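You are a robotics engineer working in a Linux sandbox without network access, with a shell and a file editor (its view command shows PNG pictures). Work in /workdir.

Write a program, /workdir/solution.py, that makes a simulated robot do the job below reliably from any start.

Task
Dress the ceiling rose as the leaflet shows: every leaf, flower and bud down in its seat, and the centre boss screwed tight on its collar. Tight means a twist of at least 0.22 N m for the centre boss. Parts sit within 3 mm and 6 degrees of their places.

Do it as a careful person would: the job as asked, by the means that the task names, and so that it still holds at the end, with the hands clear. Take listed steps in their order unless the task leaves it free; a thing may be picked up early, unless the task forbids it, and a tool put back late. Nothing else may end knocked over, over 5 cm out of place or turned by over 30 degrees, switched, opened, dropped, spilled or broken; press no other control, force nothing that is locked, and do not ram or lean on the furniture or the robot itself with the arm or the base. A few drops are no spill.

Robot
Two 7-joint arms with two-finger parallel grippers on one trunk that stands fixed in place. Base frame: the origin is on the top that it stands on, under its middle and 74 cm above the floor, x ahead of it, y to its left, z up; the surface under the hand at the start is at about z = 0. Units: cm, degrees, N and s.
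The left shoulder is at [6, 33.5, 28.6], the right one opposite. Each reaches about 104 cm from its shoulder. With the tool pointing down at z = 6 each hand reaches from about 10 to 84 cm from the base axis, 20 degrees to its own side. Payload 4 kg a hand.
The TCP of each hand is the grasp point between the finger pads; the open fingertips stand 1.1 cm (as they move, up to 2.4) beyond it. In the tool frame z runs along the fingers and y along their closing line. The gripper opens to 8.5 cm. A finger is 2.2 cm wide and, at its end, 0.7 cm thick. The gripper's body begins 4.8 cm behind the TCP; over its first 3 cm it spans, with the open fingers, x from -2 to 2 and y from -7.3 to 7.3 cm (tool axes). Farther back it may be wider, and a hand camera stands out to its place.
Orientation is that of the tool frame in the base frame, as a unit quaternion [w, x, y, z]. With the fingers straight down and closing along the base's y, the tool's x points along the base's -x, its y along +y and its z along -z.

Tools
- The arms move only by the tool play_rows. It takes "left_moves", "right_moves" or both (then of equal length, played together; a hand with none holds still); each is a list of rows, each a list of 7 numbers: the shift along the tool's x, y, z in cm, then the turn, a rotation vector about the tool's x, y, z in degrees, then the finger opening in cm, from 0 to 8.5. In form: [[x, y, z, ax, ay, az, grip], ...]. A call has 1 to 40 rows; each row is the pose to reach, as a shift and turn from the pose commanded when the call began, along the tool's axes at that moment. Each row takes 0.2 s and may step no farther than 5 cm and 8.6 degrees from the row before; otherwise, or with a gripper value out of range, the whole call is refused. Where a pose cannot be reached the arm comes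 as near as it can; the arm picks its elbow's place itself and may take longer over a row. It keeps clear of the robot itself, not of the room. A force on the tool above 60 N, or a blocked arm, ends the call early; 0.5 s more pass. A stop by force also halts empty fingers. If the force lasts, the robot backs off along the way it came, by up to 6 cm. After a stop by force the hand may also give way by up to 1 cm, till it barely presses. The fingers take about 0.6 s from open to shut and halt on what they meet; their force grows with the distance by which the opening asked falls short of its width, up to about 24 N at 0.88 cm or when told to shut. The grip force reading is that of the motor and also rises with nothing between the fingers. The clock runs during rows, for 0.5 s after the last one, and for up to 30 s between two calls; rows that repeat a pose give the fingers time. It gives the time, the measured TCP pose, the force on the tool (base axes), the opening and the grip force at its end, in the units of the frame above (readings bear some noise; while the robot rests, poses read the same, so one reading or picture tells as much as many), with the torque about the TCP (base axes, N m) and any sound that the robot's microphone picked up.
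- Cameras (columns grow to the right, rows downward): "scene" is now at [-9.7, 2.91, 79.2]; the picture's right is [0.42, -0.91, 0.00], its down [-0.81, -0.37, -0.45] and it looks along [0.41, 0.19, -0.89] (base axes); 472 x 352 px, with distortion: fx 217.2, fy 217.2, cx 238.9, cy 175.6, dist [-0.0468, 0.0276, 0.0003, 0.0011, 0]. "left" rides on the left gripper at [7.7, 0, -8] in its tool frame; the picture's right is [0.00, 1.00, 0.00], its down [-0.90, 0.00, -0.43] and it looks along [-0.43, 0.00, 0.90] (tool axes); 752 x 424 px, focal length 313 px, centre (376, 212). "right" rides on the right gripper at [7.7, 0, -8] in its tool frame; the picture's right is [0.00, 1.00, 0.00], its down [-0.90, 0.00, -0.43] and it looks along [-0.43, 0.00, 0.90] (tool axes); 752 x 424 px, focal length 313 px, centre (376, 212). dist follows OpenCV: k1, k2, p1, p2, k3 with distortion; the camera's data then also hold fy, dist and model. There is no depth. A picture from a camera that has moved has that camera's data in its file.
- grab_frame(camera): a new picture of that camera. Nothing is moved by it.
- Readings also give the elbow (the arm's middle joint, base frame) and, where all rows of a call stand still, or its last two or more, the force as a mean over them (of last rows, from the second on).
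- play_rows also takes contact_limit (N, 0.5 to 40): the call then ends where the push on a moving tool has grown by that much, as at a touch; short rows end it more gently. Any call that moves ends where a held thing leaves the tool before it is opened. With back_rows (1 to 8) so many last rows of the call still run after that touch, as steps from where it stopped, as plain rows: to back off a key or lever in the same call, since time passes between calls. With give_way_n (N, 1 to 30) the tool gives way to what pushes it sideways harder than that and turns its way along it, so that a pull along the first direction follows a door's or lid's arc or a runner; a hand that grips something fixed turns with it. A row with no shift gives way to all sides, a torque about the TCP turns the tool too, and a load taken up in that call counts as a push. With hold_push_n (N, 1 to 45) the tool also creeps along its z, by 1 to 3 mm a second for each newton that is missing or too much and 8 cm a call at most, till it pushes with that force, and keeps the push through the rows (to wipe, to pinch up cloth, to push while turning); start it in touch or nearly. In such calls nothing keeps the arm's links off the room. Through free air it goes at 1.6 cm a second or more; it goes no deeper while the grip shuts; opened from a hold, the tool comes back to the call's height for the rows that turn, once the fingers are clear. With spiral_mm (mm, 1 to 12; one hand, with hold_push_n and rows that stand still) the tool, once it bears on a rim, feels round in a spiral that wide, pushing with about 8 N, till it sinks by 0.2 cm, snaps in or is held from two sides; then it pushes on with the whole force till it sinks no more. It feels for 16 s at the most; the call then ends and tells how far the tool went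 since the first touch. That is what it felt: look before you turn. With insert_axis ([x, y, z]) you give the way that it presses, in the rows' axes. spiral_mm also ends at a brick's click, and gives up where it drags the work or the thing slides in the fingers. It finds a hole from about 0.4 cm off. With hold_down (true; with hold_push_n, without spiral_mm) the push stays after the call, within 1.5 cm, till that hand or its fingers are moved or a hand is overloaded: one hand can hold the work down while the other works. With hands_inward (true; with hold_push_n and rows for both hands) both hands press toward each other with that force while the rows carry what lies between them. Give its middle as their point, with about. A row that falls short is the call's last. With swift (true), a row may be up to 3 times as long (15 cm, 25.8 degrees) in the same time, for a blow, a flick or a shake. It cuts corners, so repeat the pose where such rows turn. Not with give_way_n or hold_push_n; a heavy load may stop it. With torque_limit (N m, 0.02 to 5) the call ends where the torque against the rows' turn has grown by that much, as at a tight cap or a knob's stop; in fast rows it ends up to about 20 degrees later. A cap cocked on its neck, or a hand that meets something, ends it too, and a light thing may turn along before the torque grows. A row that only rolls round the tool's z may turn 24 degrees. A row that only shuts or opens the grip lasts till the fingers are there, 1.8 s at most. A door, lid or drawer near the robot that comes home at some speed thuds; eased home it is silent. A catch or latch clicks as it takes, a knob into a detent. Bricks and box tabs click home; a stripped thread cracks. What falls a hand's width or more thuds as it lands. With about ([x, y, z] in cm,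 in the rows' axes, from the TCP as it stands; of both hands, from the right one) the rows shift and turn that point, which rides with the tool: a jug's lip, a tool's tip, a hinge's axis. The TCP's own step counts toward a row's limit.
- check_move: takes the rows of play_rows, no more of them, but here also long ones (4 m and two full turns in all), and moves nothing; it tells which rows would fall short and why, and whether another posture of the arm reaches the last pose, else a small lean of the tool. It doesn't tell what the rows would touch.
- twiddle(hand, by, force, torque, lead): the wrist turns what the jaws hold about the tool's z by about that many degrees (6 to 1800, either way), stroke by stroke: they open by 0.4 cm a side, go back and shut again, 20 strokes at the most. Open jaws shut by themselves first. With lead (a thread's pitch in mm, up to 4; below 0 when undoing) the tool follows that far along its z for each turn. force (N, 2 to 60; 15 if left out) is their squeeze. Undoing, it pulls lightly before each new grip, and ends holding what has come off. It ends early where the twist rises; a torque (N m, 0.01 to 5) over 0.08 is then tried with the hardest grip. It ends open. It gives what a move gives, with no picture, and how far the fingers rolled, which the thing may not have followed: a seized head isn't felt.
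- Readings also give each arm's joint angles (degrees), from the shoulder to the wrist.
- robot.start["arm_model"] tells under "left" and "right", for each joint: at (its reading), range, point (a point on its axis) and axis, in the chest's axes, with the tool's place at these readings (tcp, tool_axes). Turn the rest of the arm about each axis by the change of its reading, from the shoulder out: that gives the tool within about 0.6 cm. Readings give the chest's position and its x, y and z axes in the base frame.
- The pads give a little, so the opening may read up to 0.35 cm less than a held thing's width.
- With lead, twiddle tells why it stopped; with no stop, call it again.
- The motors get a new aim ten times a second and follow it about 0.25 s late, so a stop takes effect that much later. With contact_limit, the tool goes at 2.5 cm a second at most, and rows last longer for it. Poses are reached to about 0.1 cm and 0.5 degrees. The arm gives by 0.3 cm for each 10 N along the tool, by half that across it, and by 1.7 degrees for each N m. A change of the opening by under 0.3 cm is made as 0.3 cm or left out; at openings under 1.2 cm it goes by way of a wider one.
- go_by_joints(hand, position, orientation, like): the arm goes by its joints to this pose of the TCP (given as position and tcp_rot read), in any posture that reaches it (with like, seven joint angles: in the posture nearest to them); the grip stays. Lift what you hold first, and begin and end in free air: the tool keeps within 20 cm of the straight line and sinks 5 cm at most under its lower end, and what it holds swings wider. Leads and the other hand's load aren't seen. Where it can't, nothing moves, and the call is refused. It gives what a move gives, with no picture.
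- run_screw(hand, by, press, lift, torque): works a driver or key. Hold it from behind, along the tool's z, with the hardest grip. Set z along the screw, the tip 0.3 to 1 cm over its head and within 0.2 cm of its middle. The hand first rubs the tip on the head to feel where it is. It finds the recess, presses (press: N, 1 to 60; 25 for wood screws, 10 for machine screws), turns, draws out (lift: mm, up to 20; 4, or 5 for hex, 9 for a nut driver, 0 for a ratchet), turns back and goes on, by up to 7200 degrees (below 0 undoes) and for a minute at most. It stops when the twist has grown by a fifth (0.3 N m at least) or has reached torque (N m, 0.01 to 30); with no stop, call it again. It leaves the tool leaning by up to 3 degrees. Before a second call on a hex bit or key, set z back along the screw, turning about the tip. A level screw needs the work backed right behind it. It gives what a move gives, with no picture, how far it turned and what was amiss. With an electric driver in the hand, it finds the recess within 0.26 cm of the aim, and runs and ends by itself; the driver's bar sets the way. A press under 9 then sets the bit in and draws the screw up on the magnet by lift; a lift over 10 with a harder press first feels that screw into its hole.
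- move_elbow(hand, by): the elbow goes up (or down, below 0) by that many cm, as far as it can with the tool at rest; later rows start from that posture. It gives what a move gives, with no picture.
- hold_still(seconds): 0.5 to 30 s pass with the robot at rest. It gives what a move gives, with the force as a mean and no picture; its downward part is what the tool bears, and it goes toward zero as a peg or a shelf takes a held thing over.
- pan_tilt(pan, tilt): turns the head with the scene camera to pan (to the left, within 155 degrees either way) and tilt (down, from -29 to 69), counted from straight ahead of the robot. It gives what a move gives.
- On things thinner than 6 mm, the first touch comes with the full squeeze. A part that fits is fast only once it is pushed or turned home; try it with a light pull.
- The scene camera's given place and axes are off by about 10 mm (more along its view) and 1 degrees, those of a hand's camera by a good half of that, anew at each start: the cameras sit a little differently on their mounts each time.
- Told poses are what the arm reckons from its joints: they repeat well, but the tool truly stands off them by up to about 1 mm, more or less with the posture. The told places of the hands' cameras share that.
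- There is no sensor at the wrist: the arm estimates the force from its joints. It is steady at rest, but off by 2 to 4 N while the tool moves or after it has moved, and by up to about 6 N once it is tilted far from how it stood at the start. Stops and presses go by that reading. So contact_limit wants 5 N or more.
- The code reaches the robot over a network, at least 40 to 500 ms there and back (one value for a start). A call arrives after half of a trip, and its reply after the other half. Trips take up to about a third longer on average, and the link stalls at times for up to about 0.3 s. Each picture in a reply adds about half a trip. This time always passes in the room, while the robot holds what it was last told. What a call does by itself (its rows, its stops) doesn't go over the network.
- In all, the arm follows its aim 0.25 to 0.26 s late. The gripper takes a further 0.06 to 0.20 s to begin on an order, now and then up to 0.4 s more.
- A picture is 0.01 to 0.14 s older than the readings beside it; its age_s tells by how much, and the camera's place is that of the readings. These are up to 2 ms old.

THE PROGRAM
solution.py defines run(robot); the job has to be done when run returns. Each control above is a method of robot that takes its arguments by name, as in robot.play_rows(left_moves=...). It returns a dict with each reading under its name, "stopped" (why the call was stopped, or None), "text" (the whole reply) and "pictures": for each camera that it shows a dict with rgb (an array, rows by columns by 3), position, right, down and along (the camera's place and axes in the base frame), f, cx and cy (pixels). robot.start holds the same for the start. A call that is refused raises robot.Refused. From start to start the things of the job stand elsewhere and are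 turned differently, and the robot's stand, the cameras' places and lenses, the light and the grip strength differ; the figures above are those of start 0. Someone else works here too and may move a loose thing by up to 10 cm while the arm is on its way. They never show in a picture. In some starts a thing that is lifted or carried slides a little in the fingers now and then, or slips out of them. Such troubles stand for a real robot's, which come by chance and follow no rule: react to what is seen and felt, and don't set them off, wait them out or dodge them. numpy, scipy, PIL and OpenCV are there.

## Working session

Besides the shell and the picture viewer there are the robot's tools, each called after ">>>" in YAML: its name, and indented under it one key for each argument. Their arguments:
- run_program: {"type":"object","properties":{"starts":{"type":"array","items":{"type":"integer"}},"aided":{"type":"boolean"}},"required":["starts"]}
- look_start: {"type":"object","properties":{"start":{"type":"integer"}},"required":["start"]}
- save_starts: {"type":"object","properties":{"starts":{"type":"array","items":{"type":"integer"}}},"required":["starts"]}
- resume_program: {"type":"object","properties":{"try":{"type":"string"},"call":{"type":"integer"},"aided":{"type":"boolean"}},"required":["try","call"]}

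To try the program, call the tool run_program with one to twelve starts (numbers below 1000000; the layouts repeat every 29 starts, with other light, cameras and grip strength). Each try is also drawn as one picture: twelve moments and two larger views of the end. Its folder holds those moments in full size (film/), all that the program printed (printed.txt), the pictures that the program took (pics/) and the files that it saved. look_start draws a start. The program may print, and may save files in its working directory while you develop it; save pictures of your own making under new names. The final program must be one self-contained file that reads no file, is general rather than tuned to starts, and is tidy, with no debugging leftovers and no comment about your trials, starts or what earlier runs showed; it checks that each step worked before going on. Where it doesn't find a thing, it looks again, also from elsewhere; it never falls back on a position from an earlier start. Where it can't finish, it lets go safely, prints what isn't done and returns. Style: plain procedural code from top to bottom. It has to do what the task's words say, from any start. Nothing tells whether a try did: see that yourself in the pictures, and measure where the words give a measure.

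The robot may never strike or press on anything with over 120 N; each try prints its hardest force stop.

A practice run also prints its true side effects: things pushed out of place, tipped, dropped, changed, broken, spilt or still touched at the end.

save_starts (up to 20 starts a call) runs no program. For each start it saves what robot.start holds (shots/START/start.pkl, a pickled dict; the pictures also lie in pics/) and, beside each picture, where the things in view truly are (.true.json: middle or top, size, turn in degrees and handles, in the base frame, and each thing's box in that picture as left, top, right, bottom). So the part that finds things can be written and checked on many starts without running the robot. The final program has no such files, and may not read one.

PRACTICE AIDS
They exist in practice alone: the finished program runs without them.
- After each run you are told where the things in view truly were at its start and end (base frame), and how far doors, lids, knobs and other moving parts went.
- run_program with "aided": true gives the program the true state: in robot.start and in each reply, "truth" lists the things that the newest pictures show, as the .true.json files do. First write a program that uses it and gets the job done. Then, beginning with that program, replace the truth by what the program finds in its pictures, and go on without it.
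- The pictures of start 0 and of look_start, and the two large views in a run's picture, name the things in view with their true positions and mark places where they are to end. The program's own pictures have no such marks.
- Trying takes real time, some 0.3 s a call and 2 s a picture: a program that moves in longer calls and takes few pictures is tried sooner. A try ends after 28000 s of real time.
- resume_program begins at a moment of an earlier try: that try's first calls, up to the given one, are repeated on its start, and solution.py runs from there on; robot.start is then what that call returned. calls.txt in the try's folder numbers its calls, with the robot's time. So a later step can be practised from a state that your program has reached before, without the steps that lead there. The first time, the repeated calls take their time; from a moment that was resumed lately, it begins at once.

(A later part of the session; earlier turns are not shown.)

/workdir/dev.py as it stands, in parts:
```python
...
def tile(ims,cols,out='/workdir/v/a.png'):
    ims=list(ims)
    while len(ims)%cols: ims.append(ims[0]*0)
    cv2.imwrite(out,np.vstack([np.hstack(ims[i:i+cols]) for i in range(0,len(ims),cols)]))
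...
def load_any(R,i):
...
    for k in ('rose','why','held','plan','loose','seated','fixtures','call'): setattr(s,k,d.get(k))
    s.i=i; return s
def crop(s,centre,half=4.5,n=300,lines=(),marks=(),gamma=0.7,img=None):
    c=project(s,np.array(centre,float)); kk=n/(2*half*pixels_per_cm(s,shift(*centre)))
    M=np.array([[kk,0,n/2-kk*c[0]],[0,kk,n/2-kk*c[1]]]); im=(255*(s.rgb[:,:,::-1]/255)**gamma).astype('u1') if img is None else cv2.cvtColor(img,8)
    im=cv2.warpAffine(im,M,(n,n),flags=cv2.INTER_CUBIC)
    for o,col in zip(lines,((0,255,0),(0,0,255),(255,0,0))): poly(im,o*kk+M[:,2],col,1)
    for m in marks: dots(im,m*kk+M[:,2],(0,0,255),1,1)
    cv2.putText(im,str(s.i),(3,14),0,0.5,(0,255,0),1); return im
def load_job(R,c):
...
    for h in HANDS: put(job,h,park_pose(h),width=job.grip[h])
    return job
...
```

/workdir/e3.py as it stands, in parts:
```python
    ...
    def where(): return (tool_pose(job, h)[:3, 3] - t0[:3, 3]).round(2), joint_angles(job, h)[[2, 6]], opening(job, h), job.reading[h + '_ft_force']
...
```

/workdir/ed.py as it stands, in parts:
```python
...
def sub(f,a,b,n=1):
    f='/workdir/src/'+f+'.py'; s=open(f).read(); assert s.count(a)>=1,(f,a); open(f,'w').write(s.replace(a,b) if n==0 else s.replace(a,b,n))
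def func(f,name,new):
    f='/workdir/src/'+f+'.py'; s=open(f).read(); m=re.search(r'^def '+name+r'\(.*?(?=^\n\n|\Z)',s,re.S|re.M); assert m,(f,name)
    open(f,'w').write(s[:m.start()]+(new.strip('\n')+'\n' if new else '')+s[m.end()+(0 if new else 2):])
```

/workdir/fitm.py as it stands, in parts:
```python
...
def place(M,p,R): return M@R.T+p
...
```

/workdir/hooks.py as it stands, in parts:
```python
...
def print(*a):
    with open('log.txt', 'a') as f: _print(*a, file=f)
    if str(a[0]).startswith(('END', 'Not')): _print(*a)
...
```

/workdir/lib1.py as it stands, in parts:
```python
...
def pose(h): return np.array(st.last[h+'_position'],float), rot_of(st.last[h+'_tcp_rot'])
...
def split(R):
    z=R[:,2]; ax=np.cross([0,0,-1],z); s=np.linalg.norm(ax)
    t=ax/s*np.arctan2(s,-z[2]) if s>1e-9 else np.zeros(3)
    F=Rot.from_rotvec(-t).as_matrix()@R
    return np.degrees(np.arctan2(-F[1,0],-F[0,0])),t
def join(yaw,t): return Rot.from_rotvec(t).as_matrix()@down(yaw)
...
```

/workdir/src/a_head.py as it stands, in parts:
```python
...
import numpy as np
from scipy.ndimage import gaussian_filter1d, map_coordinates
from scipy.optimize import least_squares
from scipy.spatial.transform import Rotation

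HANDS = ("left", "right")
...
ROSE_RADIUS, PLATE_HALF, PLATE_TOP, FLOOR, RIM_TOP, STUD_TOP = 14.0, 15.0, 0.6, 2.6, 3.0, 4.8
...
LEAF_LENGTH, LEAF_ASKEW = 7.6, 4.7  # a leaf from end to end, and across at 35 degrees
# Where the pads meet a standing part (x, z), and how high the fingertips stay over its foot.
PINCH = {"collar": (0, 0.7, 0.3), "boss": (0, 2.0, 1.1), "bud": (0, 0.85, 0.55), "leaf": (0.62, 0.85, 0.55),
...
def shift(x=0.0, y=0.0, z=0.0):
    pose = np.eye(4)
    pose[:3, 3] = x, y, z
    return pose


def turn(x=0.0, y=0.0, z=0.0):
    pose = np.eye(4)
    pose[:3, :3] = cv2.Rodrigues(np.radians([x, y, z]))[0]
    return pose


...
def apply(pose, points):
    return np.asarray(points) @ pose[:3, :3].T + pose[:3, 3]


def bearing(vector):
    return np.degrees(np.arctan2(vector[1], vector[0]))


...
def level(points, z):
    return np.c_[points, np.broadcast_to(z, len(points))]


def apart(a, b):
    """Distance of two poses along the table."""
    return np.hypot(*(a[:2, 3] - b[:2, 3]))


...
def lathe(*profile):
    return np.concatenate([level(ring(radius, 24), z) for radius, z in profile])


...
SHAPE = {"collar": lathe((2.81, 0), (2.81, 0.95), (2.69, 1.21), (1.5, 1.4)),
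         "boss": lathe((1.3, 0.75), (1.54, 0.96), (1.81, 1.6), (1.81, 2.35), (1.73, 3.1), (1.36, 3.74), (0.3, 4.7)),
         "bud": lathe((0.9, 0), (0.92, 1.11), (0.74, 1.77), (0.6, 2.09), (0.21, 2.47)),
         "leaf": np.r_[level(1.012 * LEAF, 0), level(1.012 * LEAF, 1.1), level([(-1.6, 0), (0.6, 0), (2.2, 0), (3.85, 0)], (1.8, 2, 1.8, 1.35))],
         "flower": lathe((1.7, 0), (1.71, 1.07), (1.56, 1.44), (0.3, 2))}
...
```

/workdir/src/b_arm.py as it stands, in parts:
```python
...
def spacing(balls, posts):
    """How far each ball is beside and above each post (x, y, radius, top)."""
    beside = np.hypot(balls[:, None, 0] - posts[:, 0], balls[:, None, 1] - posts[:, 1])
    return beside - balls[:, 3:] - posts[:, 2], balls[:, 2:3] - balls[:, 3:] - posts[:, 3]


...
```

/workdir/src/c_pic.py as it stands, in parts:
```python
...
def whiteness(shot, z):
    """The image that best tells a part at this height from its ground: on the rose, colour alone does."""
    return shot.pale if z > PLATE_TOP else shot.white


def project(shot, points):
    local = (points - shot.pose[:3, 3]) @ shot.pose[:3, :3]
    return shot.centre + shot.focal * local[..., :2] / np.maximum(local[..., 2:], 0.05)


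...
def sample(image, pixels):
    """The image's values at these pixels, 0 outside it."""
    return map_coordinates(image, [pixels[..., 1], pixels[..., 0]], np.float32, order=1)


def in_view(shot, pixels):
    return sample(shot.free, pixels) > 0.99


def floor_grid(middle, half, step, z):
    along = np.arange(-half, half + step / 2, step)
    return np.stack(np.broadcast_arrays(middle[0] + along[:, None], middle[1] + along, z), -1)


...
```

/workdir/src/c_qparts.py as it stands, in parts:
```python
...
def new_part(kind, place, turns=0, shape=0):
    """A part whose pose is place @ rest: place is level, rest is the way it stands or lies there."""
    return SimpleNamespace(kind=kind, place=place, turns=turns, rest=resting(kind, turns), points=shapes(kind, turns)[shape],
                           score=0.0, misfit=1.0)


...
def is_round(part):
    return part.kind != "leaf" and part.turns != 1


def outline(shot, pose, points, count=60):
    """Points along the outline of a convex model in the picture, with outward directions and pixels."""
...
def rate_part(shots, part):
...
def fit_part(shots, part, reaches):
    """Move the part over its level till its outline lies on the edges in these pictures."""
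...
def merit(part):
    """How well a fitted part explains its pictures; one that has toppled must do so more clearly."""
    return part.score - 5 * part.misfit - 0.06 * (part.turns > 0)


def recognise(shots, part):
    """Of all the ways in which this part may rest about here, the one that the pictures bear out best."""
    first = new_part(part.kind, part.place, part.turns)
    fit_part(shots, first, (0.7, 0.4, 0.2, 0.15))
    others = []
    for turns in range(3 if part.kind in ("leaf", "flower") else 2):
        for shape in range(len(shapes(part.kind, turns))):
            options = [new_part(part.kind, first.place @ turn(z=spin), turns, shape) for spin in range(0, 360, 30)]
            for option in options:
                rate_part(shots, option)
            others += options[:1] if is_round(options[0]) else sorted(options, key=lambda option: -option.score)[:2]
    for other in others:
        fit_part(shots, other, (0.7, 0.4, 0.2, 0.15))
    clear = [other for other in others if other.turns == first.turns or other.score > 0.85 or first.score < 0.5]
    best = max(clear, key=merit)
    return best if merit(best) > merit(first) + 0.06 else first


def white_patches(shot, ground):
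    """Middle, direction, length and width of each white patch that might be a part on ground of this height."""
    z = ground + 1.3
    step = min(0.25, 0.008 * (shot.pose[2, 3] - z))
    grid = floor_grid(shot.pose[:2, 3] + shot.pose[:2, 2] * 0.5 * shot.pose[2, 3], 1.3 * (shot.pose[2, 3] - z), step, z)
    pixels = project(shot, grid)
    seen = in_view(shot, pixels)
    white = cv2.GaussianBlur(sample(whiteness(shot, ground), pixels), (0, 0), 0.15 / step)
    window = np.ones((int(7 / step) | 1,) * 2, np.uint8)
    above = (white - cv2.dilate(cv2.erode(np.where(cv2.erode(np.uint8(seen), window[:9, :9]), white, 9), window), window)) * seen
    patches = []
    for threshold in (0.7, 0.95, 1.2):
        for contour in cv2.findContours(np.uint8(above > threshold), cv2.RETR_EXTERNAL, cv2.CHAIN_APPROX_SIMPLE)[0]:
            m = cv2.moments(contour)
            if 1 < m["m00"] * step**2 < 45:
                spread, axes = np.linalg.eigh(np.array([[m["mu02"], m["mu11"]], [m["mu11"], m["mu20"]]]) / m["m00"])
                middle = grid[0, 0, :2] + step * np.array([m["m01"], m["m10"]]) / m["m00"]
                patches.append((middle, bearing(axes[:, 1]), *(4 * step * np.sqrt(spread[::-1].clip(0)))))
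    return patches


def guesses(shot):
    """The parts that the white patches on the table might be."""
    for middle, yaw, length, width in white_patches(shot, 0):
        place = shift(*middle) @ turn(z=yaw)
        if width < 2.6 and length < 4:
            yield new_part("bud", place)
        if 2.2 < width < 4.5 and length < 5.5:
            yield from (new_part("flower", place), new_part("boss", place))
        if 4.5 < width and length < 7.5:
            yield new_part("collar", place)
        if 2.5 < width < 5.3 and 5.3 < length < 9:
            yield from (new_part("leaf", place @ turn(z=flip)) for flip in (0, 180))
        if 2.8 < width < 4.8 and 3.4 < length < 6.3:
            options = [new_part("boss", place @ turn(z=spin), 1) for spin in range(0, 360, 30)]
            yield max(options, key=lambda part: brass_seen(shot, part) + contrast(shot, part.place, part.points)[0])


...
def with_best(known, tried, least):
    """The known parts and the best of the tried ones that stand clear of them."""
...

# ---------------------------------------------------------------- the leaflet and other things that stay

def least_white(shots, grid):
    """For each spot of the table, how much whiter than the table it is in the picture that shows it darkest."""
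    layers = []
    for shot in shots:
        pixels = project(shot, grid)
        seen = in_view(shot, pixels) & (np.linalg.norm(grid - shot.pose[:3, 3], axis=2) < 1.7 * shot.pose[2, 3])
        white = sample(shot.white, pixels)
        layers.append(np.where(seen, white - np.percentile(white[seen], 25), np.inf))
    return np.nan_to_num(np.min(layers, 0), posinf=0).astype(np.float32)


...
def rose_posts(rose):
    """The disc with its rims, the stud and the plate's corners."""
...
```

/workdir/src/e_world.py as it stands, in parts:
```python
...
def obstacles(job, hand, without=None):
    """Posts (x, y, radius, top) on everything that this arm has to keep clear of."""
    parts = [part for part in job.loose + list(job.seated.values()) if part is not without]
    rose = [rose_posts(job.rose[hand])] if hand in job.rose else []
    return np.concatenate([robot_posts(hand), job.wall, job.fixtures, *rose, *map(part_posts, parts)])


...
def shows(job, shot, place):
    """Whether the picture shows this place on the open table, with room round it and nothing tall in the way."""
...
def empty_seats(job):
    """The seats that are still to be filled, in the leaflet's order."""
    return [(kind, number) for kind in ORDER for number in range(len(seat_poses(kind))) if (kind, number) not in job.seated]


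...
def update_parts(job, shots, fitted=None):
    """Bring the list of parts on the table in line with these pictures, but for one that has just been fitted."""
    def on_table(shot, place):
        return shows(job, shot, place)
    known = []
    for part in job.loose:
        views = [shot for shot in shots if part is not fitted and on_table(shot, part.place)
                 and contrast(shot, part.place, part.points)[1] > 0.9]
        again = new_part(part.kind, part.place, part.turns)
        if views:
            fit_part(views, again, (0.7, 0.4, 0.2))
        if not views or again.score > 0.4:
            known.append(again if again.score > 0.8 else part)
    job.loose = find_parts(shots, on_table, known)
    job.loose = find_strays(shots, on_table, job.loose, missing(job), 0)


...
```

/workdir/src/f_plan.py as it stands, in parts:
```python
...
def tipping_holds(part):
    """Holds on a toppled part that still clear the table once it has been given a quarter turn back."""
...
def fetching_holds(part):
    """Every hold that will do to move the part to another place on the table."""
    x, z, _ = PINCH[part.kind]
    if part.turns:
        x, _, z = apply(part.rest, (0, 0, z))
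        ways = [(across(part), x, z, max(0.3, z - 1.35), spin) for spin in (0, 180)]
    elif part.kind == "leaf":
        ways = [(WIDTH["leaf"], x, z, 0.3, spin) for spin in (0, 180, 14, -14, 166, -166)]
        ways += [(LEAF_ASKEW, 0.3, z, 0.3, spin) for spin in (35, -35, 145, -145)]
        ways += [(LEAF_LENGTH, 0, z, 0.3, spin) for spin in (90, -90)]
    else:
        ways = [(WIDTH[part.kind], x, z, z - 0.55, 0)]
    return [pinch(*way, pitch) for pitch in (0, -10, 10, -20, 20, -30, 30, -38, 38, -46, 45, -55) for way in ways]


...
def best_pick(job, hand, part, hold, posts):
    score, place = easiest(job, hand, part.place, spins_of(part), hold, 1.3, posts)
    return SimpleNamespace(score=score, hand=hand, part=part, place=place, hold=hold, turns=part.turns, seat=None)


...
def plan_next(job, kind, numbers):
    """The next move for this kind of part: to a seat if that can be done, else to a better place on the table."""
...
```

```bash
cd /workdir; cat > drops.py <<'EOF'
import glob,re,pickle,numpy as np
for f in sorted(glob.glob('runs/0[12]*/log.txt')):
    T=open(f).read().split('\n'); mv=None
    d=f[:-7]
    for i,l in enumerate(T):
        if l.startswith('MOVE'): mv=l
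        if 'left the tool' in l and mv:
            n=int(l.split()[1])
            try: tr={int(x.split()[0]):x for x in open(d+'trace.txt') if x.split()[0].isdigit()}
            except: tr={}
            calls=open(d+'calls.txt').read().split('\n')
            c0=int(mv.split()[1][1:])
            g=[k for k in range(c0,n) if k in tr and float(re.search(r' w([\d.]+)',tr[k]).group(1) if ' w' in tr[k] else 9)<float(re.search(r' w([\d.]+)',mv).group(1))+0.3]
            def tm(k):
                for c in calls:
                    if c.strip().startswith(str(k)+' ') or c.strip().startswith(str(k)+':') or c.strip().startswith(str(k)+'.'): return c[:60]
            print(d[5:-1],' '.join(mv.split()[4:]),'|',l.split()[2],'|',T[i+1].split('[')[-1],'|',g and (n-g[0], tm(g[0]), tm(n)))
EOF
python3 drops.py | cut -c1-260; head -5 runs/024_start25/calls.txt
```

```text
015_start12 leaf right [20. -4.] pitch0 w4.0 -> 1 s2.7 | go_by_joints | 22.24  3.47  9.21] | []
015_start15 boss right [ 35. -20.9] pitch0 w3.55 -> 0 s2.8 | play_rows |    NOTE 359 play_rows None {'stops so far': 1} | []
015_start19 leaf left [30. 3.9] pitch0 w4.0 -> 3 s3.4 | play_rows | 29.59  3.63  6.99] | []
019_start15 leaf left [-5. 19.1] pitch-30 w7.6 -> [ 35. -13.] s2.5 | go_by_joints | 41.29 40.76 21.82] | (22, '1109 2017.0 s play_rows', '1131 2062.4 s go_by_joints')
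020_start12 flower left [20. -4.] pitch0 w3.4 -> 4 s2.3 | go_by_joints | 19.71  3.22  8.89] | (2, '977 1698.2 s play_rows', '979 1702.0 s go_by_joints')
020_start15 leaf left [15. 36.6] pitch45 w4.0 -> [23. 35.] s1.5 | play_rows | 15.16 36.66  6.87] | (1, '838 1564.0 s play_rows', '839 1565.3 s play_rows')
020_start15 leaf right [ 35. -12.9] pitch0 w4.0 -> 1 s2.6 | play_rows |  34.65 -12.6    7.12] | (1, '1007 1848.8 s play_rows', '1008 1850.4 s play_rows')
020_start4 collar right [34.2 32.1] pitch0 w5.6 -> 0 s2.7 | play_rows | 34.32 32.03  6.49] | (1, '194 332.6 s play_rows', '195 334.4 s play_rows')
020_start4 boss1>0 left [44.1 22.1] pitch26 w3.55 -> [34. 36.] s1.7 | go_by_joints | 42.65 16.96  8.11] | (2, '255 435.5 s play_rows', '257 439.6 s go_by_joints')
023_start10 leaf left [39.1 56.1] pitch0 w4.0 -> 0 s2.7 | play_rows | 38.5  56.36  7.08] | (22, '495 919.2 s go_by_joints', '517 954.1 s play_rows')
023_start10 leaf left [38. 37.6] pitch0 w4.0 -> 4 s3.2 | go_by_joints | 40.94 30.85  7.12] | (3, '598 1091.5 s play_rows', '601 1095.3 s go_by_joints')
023_start10 leaf left [14.3 43.5] pitch38 w4.0 -> [26. 34.] s3.2 | go_by_joints | 20.13 39.99  7.05] | (3, '681 1209.7 s play_rows', '684 1213.3 s go_by_joints')
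023_start10 leaf right [12. 24.6] pitch20 w4.7 -> [10. 14.] s2.8 | play_rows | 12.2  24.58  6.95] | (1, '713 1257.4 s play_rows', '714 1258.7 s play_rows')
024_start25 leaf left [31.9 41.2] pitch8 w4.0 -> 2 s2.6 | go_by_joints | 32.81 34.47  7.18] | (2, '605 978.0 s play_rows', '607 981.3 s go_by_joints')
024_start28 boss left [42. 53.9] pitch0 w3.55 -> 0 s3.5 | play_rows | 42.   53.74  7.62] | (1, '252 380.9 s play_rows', '253 382.2 s play_rows')
024_start30 leaf right [24.2 36.8] pitch-8 w4.0 -> 5 s1.8 | go_by_joints | 33.41 28.14  9.05] | (3, '637 1038.4 s play_rows', '640 1043.7 s go_by_joints')
024_start33 leaf right [26. 24.] pitch0 w4.0 -> 2 s2.7 | go_by_joints | 27.01 15.13  8.23] | (3, '753 1278.5 s play_rows', '756 1284.5 s go_by_joints')
025_start4 boss right [30. 32.] pitch0 w3.55 -> 0 s3.3 | go_by_joints | 33.4  28.07  8.18] | (2, '266 457.5 s play_rows', '268 461.1 s go_by_joints')
1 2.4 s play_rows
2 3.7 s play_rows
3 6.0 s go_by_joints
4 8.3 s go_by_joints
5 10.7 s go_by_joints
```

```bash
cd /workdir; cat dev.py; cat t3.py
```

```text
import pickle,glob,time,sys,os
exec(''.join(open(f).read() for f in sorted(glob.glob('/workdir/src/[a-z]_*.py'))))
np.set_printoptions(precision=3,suppress=True,linewidth=200)
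def pose_from(l,h):
    return tool_pose(SimpleNamespace(reading=l),h)
def load_shot(f,mount=np.eye(4)):
    d=pickle.load(open(f,'rb')); h=d.get('hand','left')
    if isinstance(d['pic']['rgb'],bytes): d['pic']['rgb']=cv2.imdecode(np.frombuffer(d['pic']['rgb'],'u1'),1)
    if h=='scene': s=make_shot(d['pic'],np.eye(4),[])
    else:
        T=pose_from(d['last'],h)
        s=make_shot(d['pic'],mount,balls_at(T,finger_balls(d['last'][h+'_width']))); s.tool=T; s.width=d['last'][h+'_width']
    s.rgb=d['pic']['rgb']; s.truth=d.get('truth'); s.hand=h; s.name=f; s.last=d['last']
    return s
def canvas(s,k=2):
    im=np.ascontiguousarray(s.rgb[:,:,::-1]).copy(); im[s.free==0]//=2; im[s.free==0,0]+=50
    return cv2.resize(im,None,fx=k,fy=k,interpolation=cv2.INTER_CUBIC)
def dots(im,px,col,k=2,r=1):
    for q in px: cv2.circle(im,tuple(int(round(v*16)) for v in np.clip((q+.5)*k-.5,-1e4,1e4)),r*16,col,-1,cv2.LINE_AA,4)
def poly(im,px,col,k=2,closed=True):
    cv2.polylines(im,[np.round(np.clip((px+.5)*k-.5,-1e4,1e4)*16).astype('i4')],closed,col,1,cv2.LINE_AA,4)
def tile(ims,cols,out='/workdir/v/a.png'):
    ims=list(ims)
    while len(ims)%cols: ims.append(ims[0]*0)
    cv2.imwrite(out,np.vstack([np.hstack(ims[i:i+cols]) for i in range(0,len(ims),cols)]))
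def load_run(R,idx=None):
    F=sorted(glob.glob(R+'/p[0-9][0-9][0-9].pkl'))
    M={};Ro={}
    for f in F[:60]:
        d=pickle.load(open(f,'rb'))
        if d.get('rose') is not None: M[d['hand']]=d['mount']; Ro[d['hand']]=d['rose']
    out=[]
    for i,f in enumerate(F):
        if idx is not None and i not in idx: continue
        d=pickle.load(open(f,'rb')); s=load_shot(f,M.get(d['hand'],np.eye(4))); s.rose=Ro.get(d['hand']); s.cal=d.get('rose') is None; s.i=i; s.call=d['call']; out.append(s)
    return out
def label(im,t): cv2.putText(im,str(t),(5,20),0,0.6,(0,255,0),2); return im
def plain(s,k=0.6): return label(cv2.resize(np.ascontiguousarray(s.rgb[::-1,::-1,::-1]),(int(752*k),int(424*k)),interpolation=cv2.INTER_AREA),os.path.basename(s.name)[:-4])
RUNS=['012_start15','012_start19','013_start0','013_start7','013_start20','013_start23','013_start26']
def survey_shots(R): return [s for s in load_run('runs/'+R) if s.hand!='scene' and not s.cal and s.pose[2,3]>38]
def truth_of(shots):
    T={}
    for s in shots:
        for t in s.truth or []: T[tuple(t['centre'])]=t
    return list(T.values())
def load_any(R,i):
    f=sorted(glob.glob('runs/'+R+'*'))[0]+'/p%03d.pkl'%i; d=pickle.load(open(f,'rb')); s=load_shot(f,d['mount'] if d['mount'] is not None else np.eye(4))
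    for k in ('rose','why','held','plan','loose','seated','fixtures','call'): setattr(s,k,d.get(k))
    s.i=i; return s
def crop(s,centre,half=4.5,n=300,lines=(),marks=(),gamma=0.7,img=None):
    c=project(s,np.array(centre,float)); kk=n/(2*half*pixels_per_cm(s,shift(*centre)))
    M=np.array([[kk,0,n/2-kk*c[0]],[0,kk,n/2-kk*c[1]]]); im=(255*(s.rgb[:,:,::-1]/255)**gamma).astype('u1') if img is None else cv2.cvtColor(img,8)
    im=cv2.warpAffine(im,M,(n,n),flags=cv2.INTER_CUBIC)
    for o,col in zip(lines,((0,255,0),(0,0,255),(255,0,0))): poly(im,o*kk+M[:,2],col,1)
    for m in marks: dots(im,m*kk+M[:,2],(0,0,255),1,1)
    cv2.putText(im,str(s.i),(3,14),0,0.5,(0,255,0),1); return im
def load_job(R,c):
    job=SimpleNamespace(**pickle.load(open(sorted(glob.glob('runs/'+R+'*'))[0]+'/job%04d.pkl'%c,'rb'))); job.reading={}
    for h in HANDS: put(job,h,park_pose(h),width=job.grip[h])
    return job
def put(job,h,pose,q=None,width=None):
    q=posture(h,pose) if q is None else q; x,y,z,w=Rotation.from_matrix(pose[:3,:3]).as_quat()
    job.reading.update({h+'_position':pose[:3,3].tolist(),h+'_tcp_rot':[w,x,y,z],h+'_joint angles':(q*JOINT_SIGN[h]).tolist()})
    if width is not None: job.reading[h+'_width']=width
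from dev import *
def sim(R,verbose=True):
    c=int(sorted(glob.glob(sorted(glob.glob('runs/'+R+'*'))[0]+'/job*.pkl'))[0][-8:-4]); job=load_job(R,c); print(R,job.rose['left'][:2,3].round()); T=time.time(); job.parked=set(HANDS); legs=0; moves=0
    def go(h,goal):
        nonlocal legs
        t=time.time(); job.parked.discard(h); r=find_way(job,h,goal,False)
        if r is None: print('[NO WAY',h,goal[:3,3].round(),'%.0fs]'%(time.time()-t),end=' '); return False
        n=sum(len(s)-2 for s in r); legs+=n
        if len(r)>2 or time.time()-t>3: print('[via%d %dlegs %.0fs]'%(len(r)-1,n,time.time()-t),end=' ')
        put(job,h,goal); return True
    for _ in range(60):
        if not empty_seats(job): break
        kind=empty_seats(job)[0][0]; t=time.time(); p=plan_next(job,kind,[n for k,n in empty_seats(job) if k==kind])
        if p is None: print('NO PLAN',kind,[q.place[:2,3] for q in job.loose if q.kind==kind]); break
        if p.seat is None or abs(p.hold.pitch)>8 or p.score<1.5: print(kind,p.part.turns or '',p.hand[0],p.place[:2,3].round(),'p%d w%.0f'%(p.hold.pitch,p.hold.width),'#%d'%p.seat[1] if p.seat else p.goal[:2,3].round(),round(p.score,1),'%.0fs'%(time.time()-t),end='; ')
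        h=p.hand; o=HANDS[h=='left']; moves+=1
        if o not in job.parked: go(o,park_pose(o)); job.parked.add(o)
        job.reading[h+'_width']=min(8.5,p.hold.width+1.3); tool=p.place@p.hold.tool
        if not go(h,look_from(job,h,tool)): job.failed.append((h,tool)); continue
        forget(job,p.part); put(job,h,shift(z=4.2)@tool,width=p.hold.width); q=new_part(kind,p.goal,p.turns)
        pose=between(tool,p.place)@p.part.rest
        job.held=SimpleNamespace(hand=h,width=p.hold.width,pose=pose,balls=balls_at(pose@np.linalg.inv(q.rest),part_balls(q)))
        t2=p.goal@q.rest@np.linalg.inv(pose)
        go(h,shift(z={"collar": 3.1, "boss": 1.9}.get(kind, 1.35) if p.seat else 4.2)@t2); job.held=None; put(job,h,shift(z=4.5)@t2,width=min(8.5,p.hold.width+.8))
        if p.seat: job.seated[p.seat]=q; go(h,look_from(job,h,t2))
        else: job.loose.append(q)
    print('\n  moves',moves,'legs',legs,'time',round(time.time()-T))
for R in sys.argv[1:]: sim(R)
```

```bash
cd /workdir; export OMP_NUM_THREADS=1; cat > t5.py <<'EOF'
from dev import *
ims=[]
def show(R,i,xy,z=0,kind='bud'):
    s=load_any(R,i); t=min(s.truth,key=lambda t:np.hypot(t['centre'][0]-xy[0],t['centre'][1]-xy[1]))
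    L=[]
    for turns in (0,1):
        best=None
        for spin in range(0,360,30):
            p=new_part(kind,shift(*t['centre'][:2],z)@turn(z=spin),turns); fit_part([s],p,(0.7,.4,.2,.15))
            if best is None or merit(p)>merit(best): best=p
            if not turns: break
        L.append(outline(s,best.place,best.points)[2]); print(R,i,turns,best.place[:2,3],round(best.score,2),round(best.misfit,3),end=' | ')
    print(t['centre'],t['tilt'],t['foot_top_z'],t.get('size'))
    ims.append(crop(s,(*t['centre'][:2],z+1),3,250,L))
show('025_start3',91,(17.4,19)); show('025_start3',92,(17.4,19)); show('025_start3',93,(17.4,19)); show('025_start3',95,(9.8,14.2)); show('025_start3',96,(9.8,14.2))
show('025_start4',82,(12.4,-40.6)); show('025_start4',85,(54,-40)); show('025_start4',86,(54,-40)); show('025_start7',62,(42.3,-10.8),2.6); show('025_start9',58,(33.9,11.4),2.6)
tile(ims,5)
EOF
python3 t5.py; grep -n "MOVE c596\|MOVE c582" -A6 runs/025_start4/log.txt | cut -c1-200
```

```text
025_start3 91 0 [17.785 18.882] 0.76 0.12 | 025_start3 91 1 [17.374 19.126] 1.0 0.025 | [17.4, 19.0, 0.9] 90 [-0.3, 2.1] [1.8, 1.8, 2.6]
025_start3 92 0 [17.878 18.802] 0.81 0.109 | 025_start3 92 1 [17.319 19.121] 1.0 0.023 | [17.4, 19.0, 0.9] 90 [-0.3, 2.1] [1.8, 1.8, 2.6]
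025_start3 93 0 [17.76 18.88] 0.78 0.149 | 025_start3 93 1 [17.325 19.103] 1.0 0.02 | [17.4, 19.0, 0.9] 90 [-0.3, 2.1] [1.8, 1.8, 2.6]
025_start3 95 0 [10.    14.175] 0.61 0.21 | 025_start3 95 1 [ 9.806 14.3  ] 1.0 0.029 | [9.8, 14.2, 0.9] 90 [-0.3, 2.1] [1.8, 1.8, 2.6]
025_start3 96 0 [10.344 13.971] 0.83 0.121 | 025_start3 96 1 [ 9.831 14.273] 1.0 0.024 | [9.8, 14.2, 0.9] 90 [-0.3, 2.1] [1.8, 1.8, 2.6]
025_start4 82 0 [ 12.273 -40.317] 0.83 0.088 | 025_start4 82 1 [ 11.647 -39.593] 0.95 0.074 | [12.5, -40.7, 1.3] 0 [0.0, 2.6] [1.8, 1.8, 2.6]
025_start4 85 0 [ 53.964 -39.715] 0.78 0.12 | 025_start4 85 1 [ 53.986 -40.201] 1.0 0.026 | [54.0, -40.2, 0.9] 90 [-0.2, 2.0] [1.8, 1.8, 2.6]
025_start4 86 0 [ 53.95  -39.774] 0.87 0.097 | 025_start4 86 1 [ 53.965 -40.226] 1.0 0.019 | [54.0, -40.2, 0.9] 90 [-0.2, 2.0] [1.8, 1.8, 2.6]
025_start7 62 0 [ 42.217 -10.962] 0.5 0.198 | 025_start7 62 1 [ 42.177 -10.673] 1.0 0.036 | [42.3, -10.7, 3.4] 93 [2.4, 4.5] [1.8, 1.8, 2.6]
025_start9 58 0 [34.166 10.936] 0.56 0.174 | 025_start9 58 1 [33.987 11.479] 0.91 0.115 | [33.9, 11.4, 3.5] 90 [2.3, 4.7] [1.8, 1.8, 2.6]
61:MOVE c582 p82 t1127 bud right [ 12.3 -40.6] pitch38 w1.8 -> [ 26. -36.] s2.8
62-   seen bud 0>1 [ 12.4 -40.6] 0.93 0.082 true bud d[ 0.07 -0.11] z0.0 tilt0
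63-   PICK FAILED 596 3.17
64:MOVE c596 p83 t1148 bud1>0 right [ 12.4 -40.6] pitch38 w1.8 -> [ 54. -40.] s3.1
65-   sink -0.35 w1.76
66-MOVE c613 p85 t1183 bud right [ 54. -40.] pitch0 w1.8 -> 4 s3.3
67-   seen bud 0>0 [ 54.  -39.7] 0.78 0.120 true bud d[ 0.04 -0.49] z-0.2 tilt90
68-   sink 0.17 w1.79
69-   felt True -0.01
70-   sits True 0.25 0.72 true bud d[-0.34 -0.51] z2.6 tilt81
```

View /workdir/v/a.png

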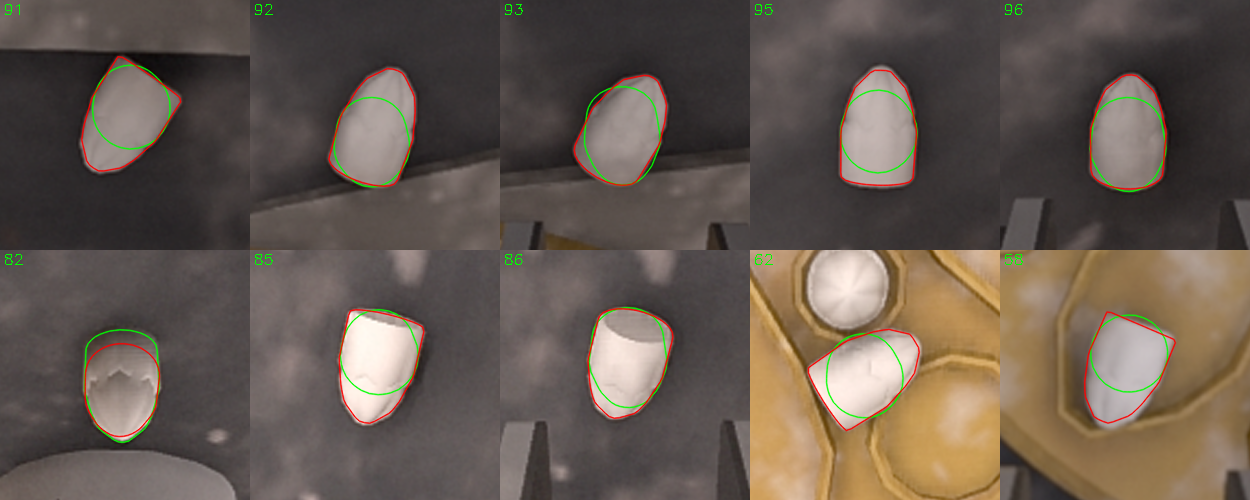

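```bash
cd /workdir; export OMP_NUM_THREADS=1; cat > t6.py <<'EOF'
from dev import *
ims=[]
for R,a,xy in (('025_start3',103,(38.8,10.3)),('025_start4',113,(38.9,-2.6)),('025_start9',133,(29.1,7.1))):
    for i in range(a,a+4):
        s=load_any(R,i); d=s.pose[:3,3]-[*xy,4]; print(R,i,s.why,d.round(),end='; ')
        if i<a+3: ims.append(crop(s,(*xy,4),13,220)); ims.append(crop(s,(*xy,4),13,220,img=np.uint8((s.tint/np.median(s.tint)*200).clip(0,255))))
tile(ims,6)
EOF
python3 t6.py
```

```text
025_start3 103 survey [11. 15. 39.]; 025_start3 104 survey [ 6. -5. 39.]; 025_start3 105 survey [-4. -7. 39.]; 025_start3 106 survey [ 4.  5. 39.]; 025_start4 113 survey [ 5.  4. 39.]; 025_start4 114 survey [-20.   7.  39.]; 025_start4 115 survey [ 11. -11.  39.]; 025_start4 116 survey [ 1. -3. 39.]; 025_start9 133 survey [ 6. -6. 39.]; 025_start9 134 survey [ 6. 11. 39.]; 025_start9 135 survey [ 4. 13. 39.]; 025_start9 136 survey [ 3.  3. 40.]; 
```

View /workdir/v/a.png

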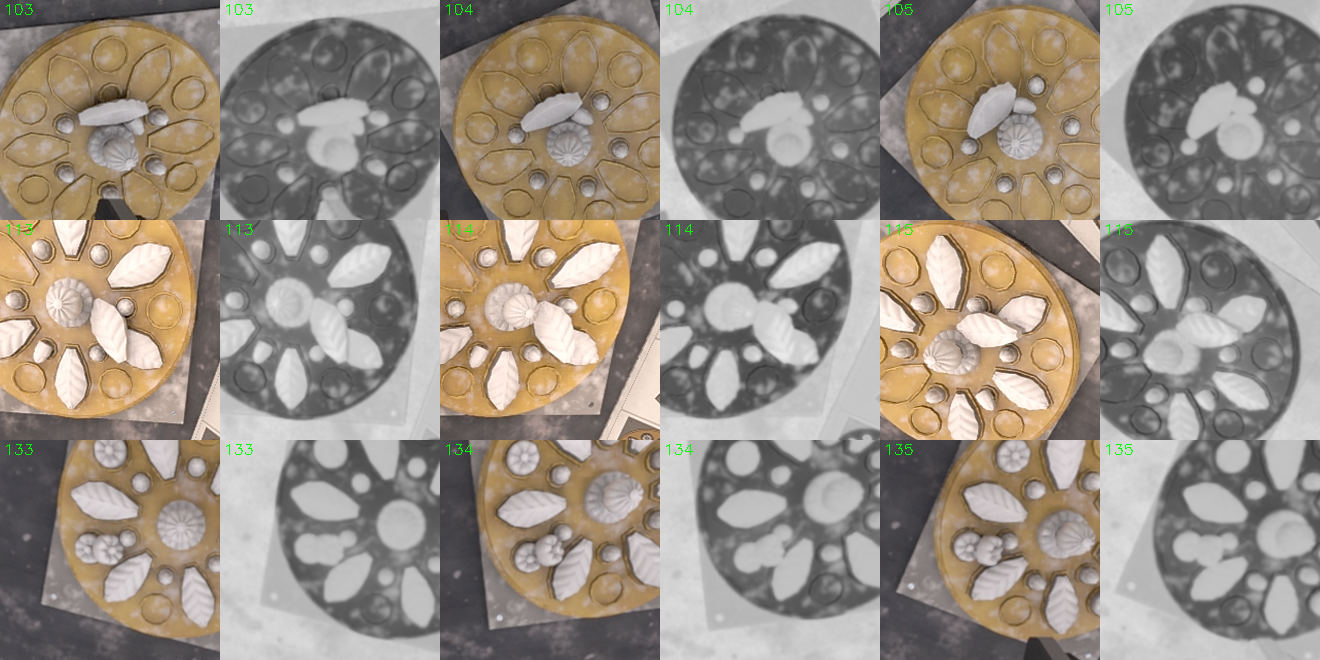

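```bash
cd /workdir; export OMP_NUM_THREADS=1; cat > t7.py <<'EOF'
from dev import *
for R,i in (('025_start5',100),('025_start1',100)):
    s=load_any(R,i); c=int(sorted(glob.glob('runs/'+R+'/job*.pkl'))[-1][-8:-4]); job=load_job(R,c); job.loose=s.loose; job.seated=s.seated; job.failed=[]; job.parked=set(HANDS)
    for p in job.loose:
        if p.kind=='bud':
            print(R,p.place[:3,3],p.turns,p.score,p.misfit,bearing(p.place[:,0]))
            for h in HANDS:
                posts=obstacles(job,h,p)
                print(h,[round(best_pick(job,h,p,hold,posts).score,1) for hold in tipping_holds(p)],[round(best_pick(job,h,p,hold,posts).score,1) for hold in fetching_holds(p)])
    t=time.time(); print(plan_next(job,'bud',[n for k,n in empty_seats(job) if k=='bud']),time.time()-t)
print(sorted((p[2],p[3]) for p in rose_posts(np.eye(4)))[::20], job.rose['left'][:2,3])
EOF
python3 t7.py
```

```text
025_start5 [50.284 27.231  0.   ] 0 0.7028242746988932 0.14840993703244126 168.43527576141926
left [-1, -1, -1] [-1, -1, -1, -1, -1, -1, -1, -1, -1, -1, -1, -1]
right [-1, -1, -1] [-1, -1, -1, -1, -1, -1, -1, -1, -1, -1, -1, -1]
None 0.6259438991546631
025_start1 [ 24.244 -18.385   0.   ] 1 0.8831089655558269 0.1711946130478976 -61.56289983781123
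left [-1, -1, -1] [-1, -1, -1, -1, -1, -1, -1, -1, -1, -1, -1, -1, -1, -1, -1, -1, -1, -1, -1, -1, -1, -1, -1, -1]
right [-1, -1, -1] [-1, -1, -1, -1, -1, -1, -1, -1, -1, -1, -1, -1, -1, -1, -1, -1, -1, -1, -1, -1, -1, -1, -1, -1]
None 0.15891575813293457
[(np.float64(0.4), np.float64(4.8)), (np.float64(1.5), np.float64(0.6)), (np.float64(1.5), np.float64(0.6)), (np.float64(1.5), np.float64(0.6)), (np.float64(4.5), np.float64(3.0))] [33.992  9.94 ]
```

```bash
cd /workdir; cp -r src src_v2; cat ed.py; cat > p1.py <<'EOF'
from ed import *
A,C,Q,D,E,F,G,H=['src/'+n+'.py' for n in ('a_head','c_pic','c_qparts','d_move','e_world','f_plan','g_work','h_run')]
sub(A,'''from scipy.ndimage import gaussian_filter1d, map_coordinates
from scipy.optimize import least_squares
''','''from scipy.ndimage import gaussian_filter, gaussian_filter1d, map_coordinates
from scipy.optimize import least_squares
from scipy.spatial import Delaunay
''')
sub(A,'''# Where the pads meet a standing part''','''ASTRAY = -1  # in place of a part's quarter turns: it lies on the rose or leans on something
# Where the pads meet a standing part''')
func(Q,'on_rose','''def moved_to(part, place, turns):
    """The part at another place, resting after so many quarter turns."""
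    return SimpleNamespace(**{**vars(part), "place": place}) if turns == part.turns else new_part(part.kind, place, turns)
''')
sub(Q,'''part.kind != "leaf" and part.turns != 1''','''part.kind != "leaf" and part.turns in (0, 2)''')
sub(Q,'''            for option in options:
                rate_part(shots, option)
            others += options[:1] if is_round(options[0]) else sorted(options, key=lambda option: -option.score)[:2]
    for other in others:
        fit_part(shots, other, (0.7, 0.4, 0.2, 0.15))
''','''            options = options[:1] if is_round(options[0]) else options
            for option in options:
                fit_part(shots, option, (0.9, 0.6))
            others += sorted(options, key=merit)[-2:]
    for other in others:
        fit_part(shots, other, (0.5, 0.3, 0.2, 0.15))
''')
sub(Q,'''def white_patches(shot, ground):
    """Middle, direction, length and width of each white patch that might be a part on ground of this height."""
    z = ground + 1.3
''','''def white_patches(shot):
    """Middle, direction, length and width of each white patch that might be a part on the table."""
    z = 1.3
''')
sub(Q,'sample(whiteness(shot, ground), pixels)','sample(shot.white, pixels)')
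sub(Q,'white_patches(shot, 0)','white_patches(shot)')
func(Q,'find_strays','''def find_toppled(shots, shows, known, kinds):
    """The same for parts of these kinds that rest in any way on the table."""
    tried, taken = [], [part.place for part in known]
    for shot in shots if kinds else []:
        for middle, yaw, length, _ in white_patches(shot):
            place = shift(*middle) @ turn(z=yaw)
            if length < 9 and shows(shot, place) and all(apart(place, other) > 1.5 for other in taken):
                taken.append(place)
                tried += [recognise([view for view in shots if shows(view, place)], new_part(kind, place)) for kind in kinds]
    return with_best(known, tried, 0.75)


def filled(points, step):
    """Grid points inside the convex body that these points span."""
    grid = np.mgrid[tuple(slice(low + step / 2, high, step) for low, high in zip(points.min(0), points.max(0)))].reshape(3, -1).T
    return grid[Delaunay(points).find_simplex(grid) >= 0]
''')
sub(Q,'''    if part.turns:
        x, y, top''','''    if part.turns == ASTRAY:
        posts = [(x, y, 0.6, z + 0.4) for x, y, z in filled(part.points, 0.7)]
    elif part.turns:
        x, y, top''')
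sub(Q,'''# ---------------------------------------------------------------- the leaflet and other''','''# ---------------------------------------------------------------- parts gone astray

def silhouette(shot, bodies):
    """The pixels that these convex bodies cover."""
    mask = np.zeros(shot.red.shape, np.float32)
    for points in bodies:
        if apply(np.linalg.inv(shot.pose), points)[:, 2].min() > 2:
            cv2.fillConvexPoly(mask, cv2.convexHull(project(shot, points).round().astype(np.int32)), 1)
    return mask


def unexplained(shots, rose, known, posts, middle, half, step):
    """A block of space and, for each spot of it, how well the pictures bear out white plaster of no known part there."""
    grid = np.stack([floor_grid(middle, half, step, z) for z in np.arange(0, 9.5, step)], 2)
    votes, views = np.zeros(grid.shape[:3]), np.zeros(grid.shape[:3])
    for shot in shots:
        disc = silhouette(shot, [apply(rose, lathe((ROSE_RADIUS, PLATE_TOP), (ROSE_RADIUS, FLOOR)))])
        parts = silhouette(shot, [apply(part.place, part.points) for part in known])
        grey = (shot.tint > 0.7) & (shot.free > 0)
        by_colour = (shot.tint / np.median(shot.tint[grey]) - 0.76) / 0.1
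        by_light = (shot.white - np.percentile(shot.white[grey], 30) - 0.6) / 0.3
        plaster = np.where(disc > 0, by_colour, by_light).clip(-1, 1)
        vote = np.where(plaster > 0, plaster * (1 - 0.85 * cv2.dilate(parts, np.ones((5, 5)))), (1 + disc) * plaster)
        pixels = project(shot, grid)
        seen = in_view(shot, pixels) & ((grid[..., 2] > FLOOR) | (sample(disc, pixels) < 0.5))
        votes, views = votes + seen * sample(vote, pixels), views + seen
    inside = spacing(level(grid[:, :, 0].reshape(-1, 3), 0), posts)[0] < -0.15
    tops = (inside * posts[:, 3]).max(1).reshape(*grid.shape[:2], 1)
    return grid, np.where(grid[..., 2] < tops - 0.3, -2, votes / np.maximum(views, 0.5 * len(shots) + 0.5))


def fit_stray(kind, grid, field, spot, random):
    """The part in the pose, about this spot, in which it takes in the most of the field."""
    body = filled(SHAPE[kind], 0.15)
    middle, step = body.mean(0), grid[0, 0, 1, 2]
    probes = random.choice(body - middle, 300, replace=False)
    spins, places = Rotation.from_quat(random.normal(size=(1500, 4))).as_matrix(), random.normal(spot, 0.8, (1500, 3))
    scores = np.full(len(places), -np.inf)
    for spread in np.geomspace(0.8, 0.06, 60):
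        new_spins = Rotation.from_rotvec(random.normal(0, 0.4 * spread, places.shape)).as_matrix() @ spins
        new_places = random.normal(places, 0.6 * spread)
        cells = (probes @ new_spins.transpose(0, 2, 1) + new_places[:, None] - grid[0, 0, 0]) / step
        new_scores = map_coordinates(field, cells.T, order=1, cval=-2).mean(0) - 0.02 * new_places[:, 2]
        better = new_scores > scores
        spins[better], places[better], scores[better] = new_spins[better], new_places[better], new_scores[better]
        best = np.argsort(-scores)[:max(60, int(0.8 * len(scores)))]
        spins, places, scores = spins[best], places[best], scores[best]
    points = (SHAPE[kind] - middle) @ spins[0].T
    foot = np.array([0, 0, points[:, 2].min()])
    return SimpleNamespace(kind=kind, place=shift(*places[0] + foot), turns=ASTRAY, rest=np.eye(4), points=points - foot,
                           score=scores[0] + 0.02 * places[0, 2], misfit=0.0)


# ---------------------------------------------------------------- the leaflet and other''')
EOF
python3 p1.py
cat > t8.py <<'EOF'
from dev import *
ims=[]; rng=np.random.default_rng(0)
for R,idx,xy,kind in (('025_start3',range(103,107),(38.8,10.3),'leaf'),('025_start4',range(113,117),(38.9,-2.6),'leaf'),('025_start9',range(133,137),(29.1,7.1),'flower'),('025_start11',range(38,42),(43,1.5),'collar'),('025_start7',range(58,62),(42.3,-10.8),'bud'),('025_start3',range(40,44),(26.5,14.2),'boss'),('025_start9',range(54,58),(33.9,11.4),'bud')):
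    S=[load_any(R,i) for i in idx]; s=S[0]; known=s.loose+list(s.seated.values()); posts=np.concatenate([rose_posts(s.rose),s.fixtures,*map(part_posts,known)])
    t=time.time(); grid,field=unexplained(S,s.rose,known,posts,s.rose[:2,3],19,0.5); sm=gaussian_filter(field.clip(0),1.5); seed=grid.reshape(-1,3)[sm.argmax()]; pk=sm.max()
    far=np.linalg.norm(grid-seed,axis=3)>6
    grid,field=unexplained(S,s.rose,known,posts,seed,7,0.25); p=fit_stray(kind,grid,field,seed,rng)
    T=min(s.truth,key=lambda t:np.hypot(t['centre'][0]-xy[0],t['centre'][1]-xy[1]))
    print(R,kind,'seed',seed,round(pk,2),'next',round(sm[far].max(),2),'fit',p.place[:3,3],round(p.points[:,2].max()+p.place[2,3],1),round(p.score,2),'true',T['centre'],T['tilt'],T['foot_top_z'],round(time.time()-t,1))
    for s in S[:3]: ims.append(crop(s,seed,7,200,[outline(s,p.place,p.points)[2]]))
tile(ims,6)
EOF
OMP_NUM_THREADS=1 python3 t8.py
```

```text
import re
def sub(f,a,b,n=1):
    f='/workdir/src/'+f+'.py'; s=open(f).read(); assert s.count(a)>=1,(f,a); open(f,'w').write(s.replace(a,b) if n==0 else s.replace(a,b,n))
def func(f,name,new):
    f='/workdir/src/'+f+'.py'; s=open(f).read(); m=re.search(r'^def '+name+r'\(.*?(?=^\n\n|\Z)',s,re.S|re.M); assert m,(f,name)
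    open(f,'w').write(s[:m.start()]+(new.strip('\n')+'\n' if new else '')+s[m.end()+(0 if new else 2):])Traceback (most recent call last):
  File "/workdir/p1.py", line 3, in <module>
    sub(A,'''from scipy.ndimage import gaussian_filter1d, map_coordinates
    ~~~^^^^^^^^^^^^^^^^^^^^^^^^^^^^^^^^^^^^^^^^^^^^^^^^^^^^^^^^^^^^^^^^^^
    from scipy.optimize import least_squares
    ^^^^^^^^^^^^^^^^^^^^^^^^^^^^^^^^^^^^^^^^
    ...<2 lines>...
    from scipy.spatial import Delaunay
    ^^^^^^^^^^^^^^^^^^^^^^^^^^^^^^^^^^
    ''')
    ^^^^
  File "/workdir/ed.py", line 3, in sub
    f='/workdir/src/'+f+'.py'; s=open(f).read(); assert s.count(a)>=1,(f,a); open(f,'w').write(s.replace(a,b) if n==0 else s.replace(a,b,n))
                                 ~~~~^^^
FileNotFoundError: [Errno 2] No such file or directory: '/workdir/src/src/a_head.py.py'
Traceback (most recent call last):
  File "/workdir/t8.py", line 5, in <module>
    t=time.time(); grid,field=unexplained(S,s.rose,known,posts,s.rose[:2,3],19,0.5); sm=gaussian_filter(field.clip(0),1.5); seed=grid.reshape(-1,3)[sm.argmax()]; pk=sm.max()
                              ^^^^^^^^^^^
NameError: name 'unexplained' is not defined
```

View /workdir/v/a.png

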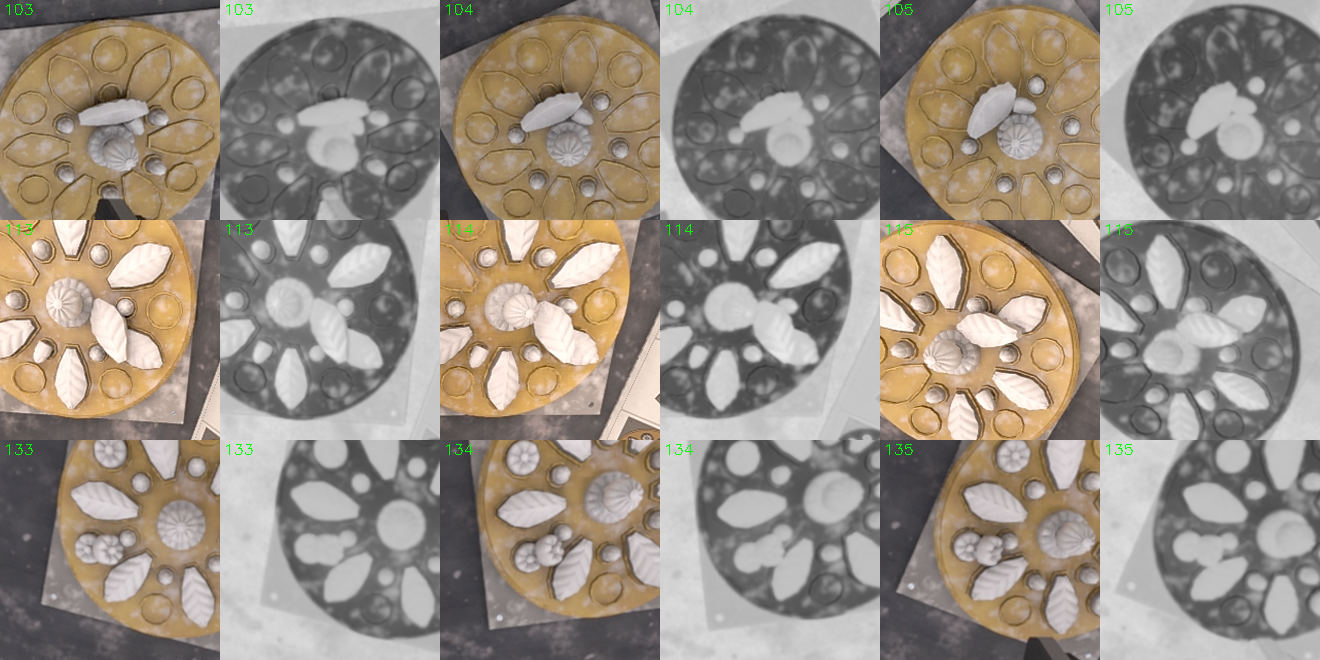

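```bash
cd /workdir; sed -i "s#^A,C,Q.*#A,C,Q,D,E,F,G,H=('a_head','c_pic','c_qparts','d_move','e_world','f_plan','g_work','h_run')#" p1.py; python3 p1.py && OMP_NUM_THREADS=1 python3 t8.py
```

```text
025_start3 leaf seed [38.592  8.378  4.5  ] 0.89 next 0.89 fit [38.393 10.092  2.322] 6.5 0.96 true [38.8, 10.3, 4.2] 130 [1.7, 6.7] 0.5
025_start4 leaf seed [ 53.04  -12.963   6.   ] 0.91 next 0.87 fit [ 52.498 -10.447   2.064] 6.5 0.9 true [38.9, -2.6, 4.8] 16 [2.8, 6.9] 0.4
025_start9 flower seed [ 46.597 -10.507   2.5  ] 0.88 next 0.87 fit [ 46.837 -10.367   0.148] 3.7 0.95 true [29.1, 7.1, 4.4] 44 [2.3, 6.5] 0.5
025_start11 collar seed [42.133  1.496  5.   ] 0.94 next 0.93 fit [43.122  1.651  2.467] 5.5 0.96 true [40.9, -20.7, 1.0] 0 [0.0, 2.0] 0.5
025_start7 bud seed [52.927  4.977  9.   ] 0.95 next 0.87 fit [56.153  7.115  2.322] 4.5 1.0 true [42.3, -10.7, 3.4] 93 [2.4, 4.5] 0.4
025_start3 boss seed [53.092  6.378  9.   ] 0.94 next 0.93 fit [54.701  7.001  3.355] 7.3 0.99 true [13.7, 1.2, 1.0] 0 [0.0, 2.0] 0.4
025_start9 bud seed [44.597 12.493  2.   ] 0.84 next 0.65 fit [44.583 12.913  0.453] 2.5 1.0 true [33.9, 11.4, 3.5] 90 [2.3, 4.7] 0.4
```

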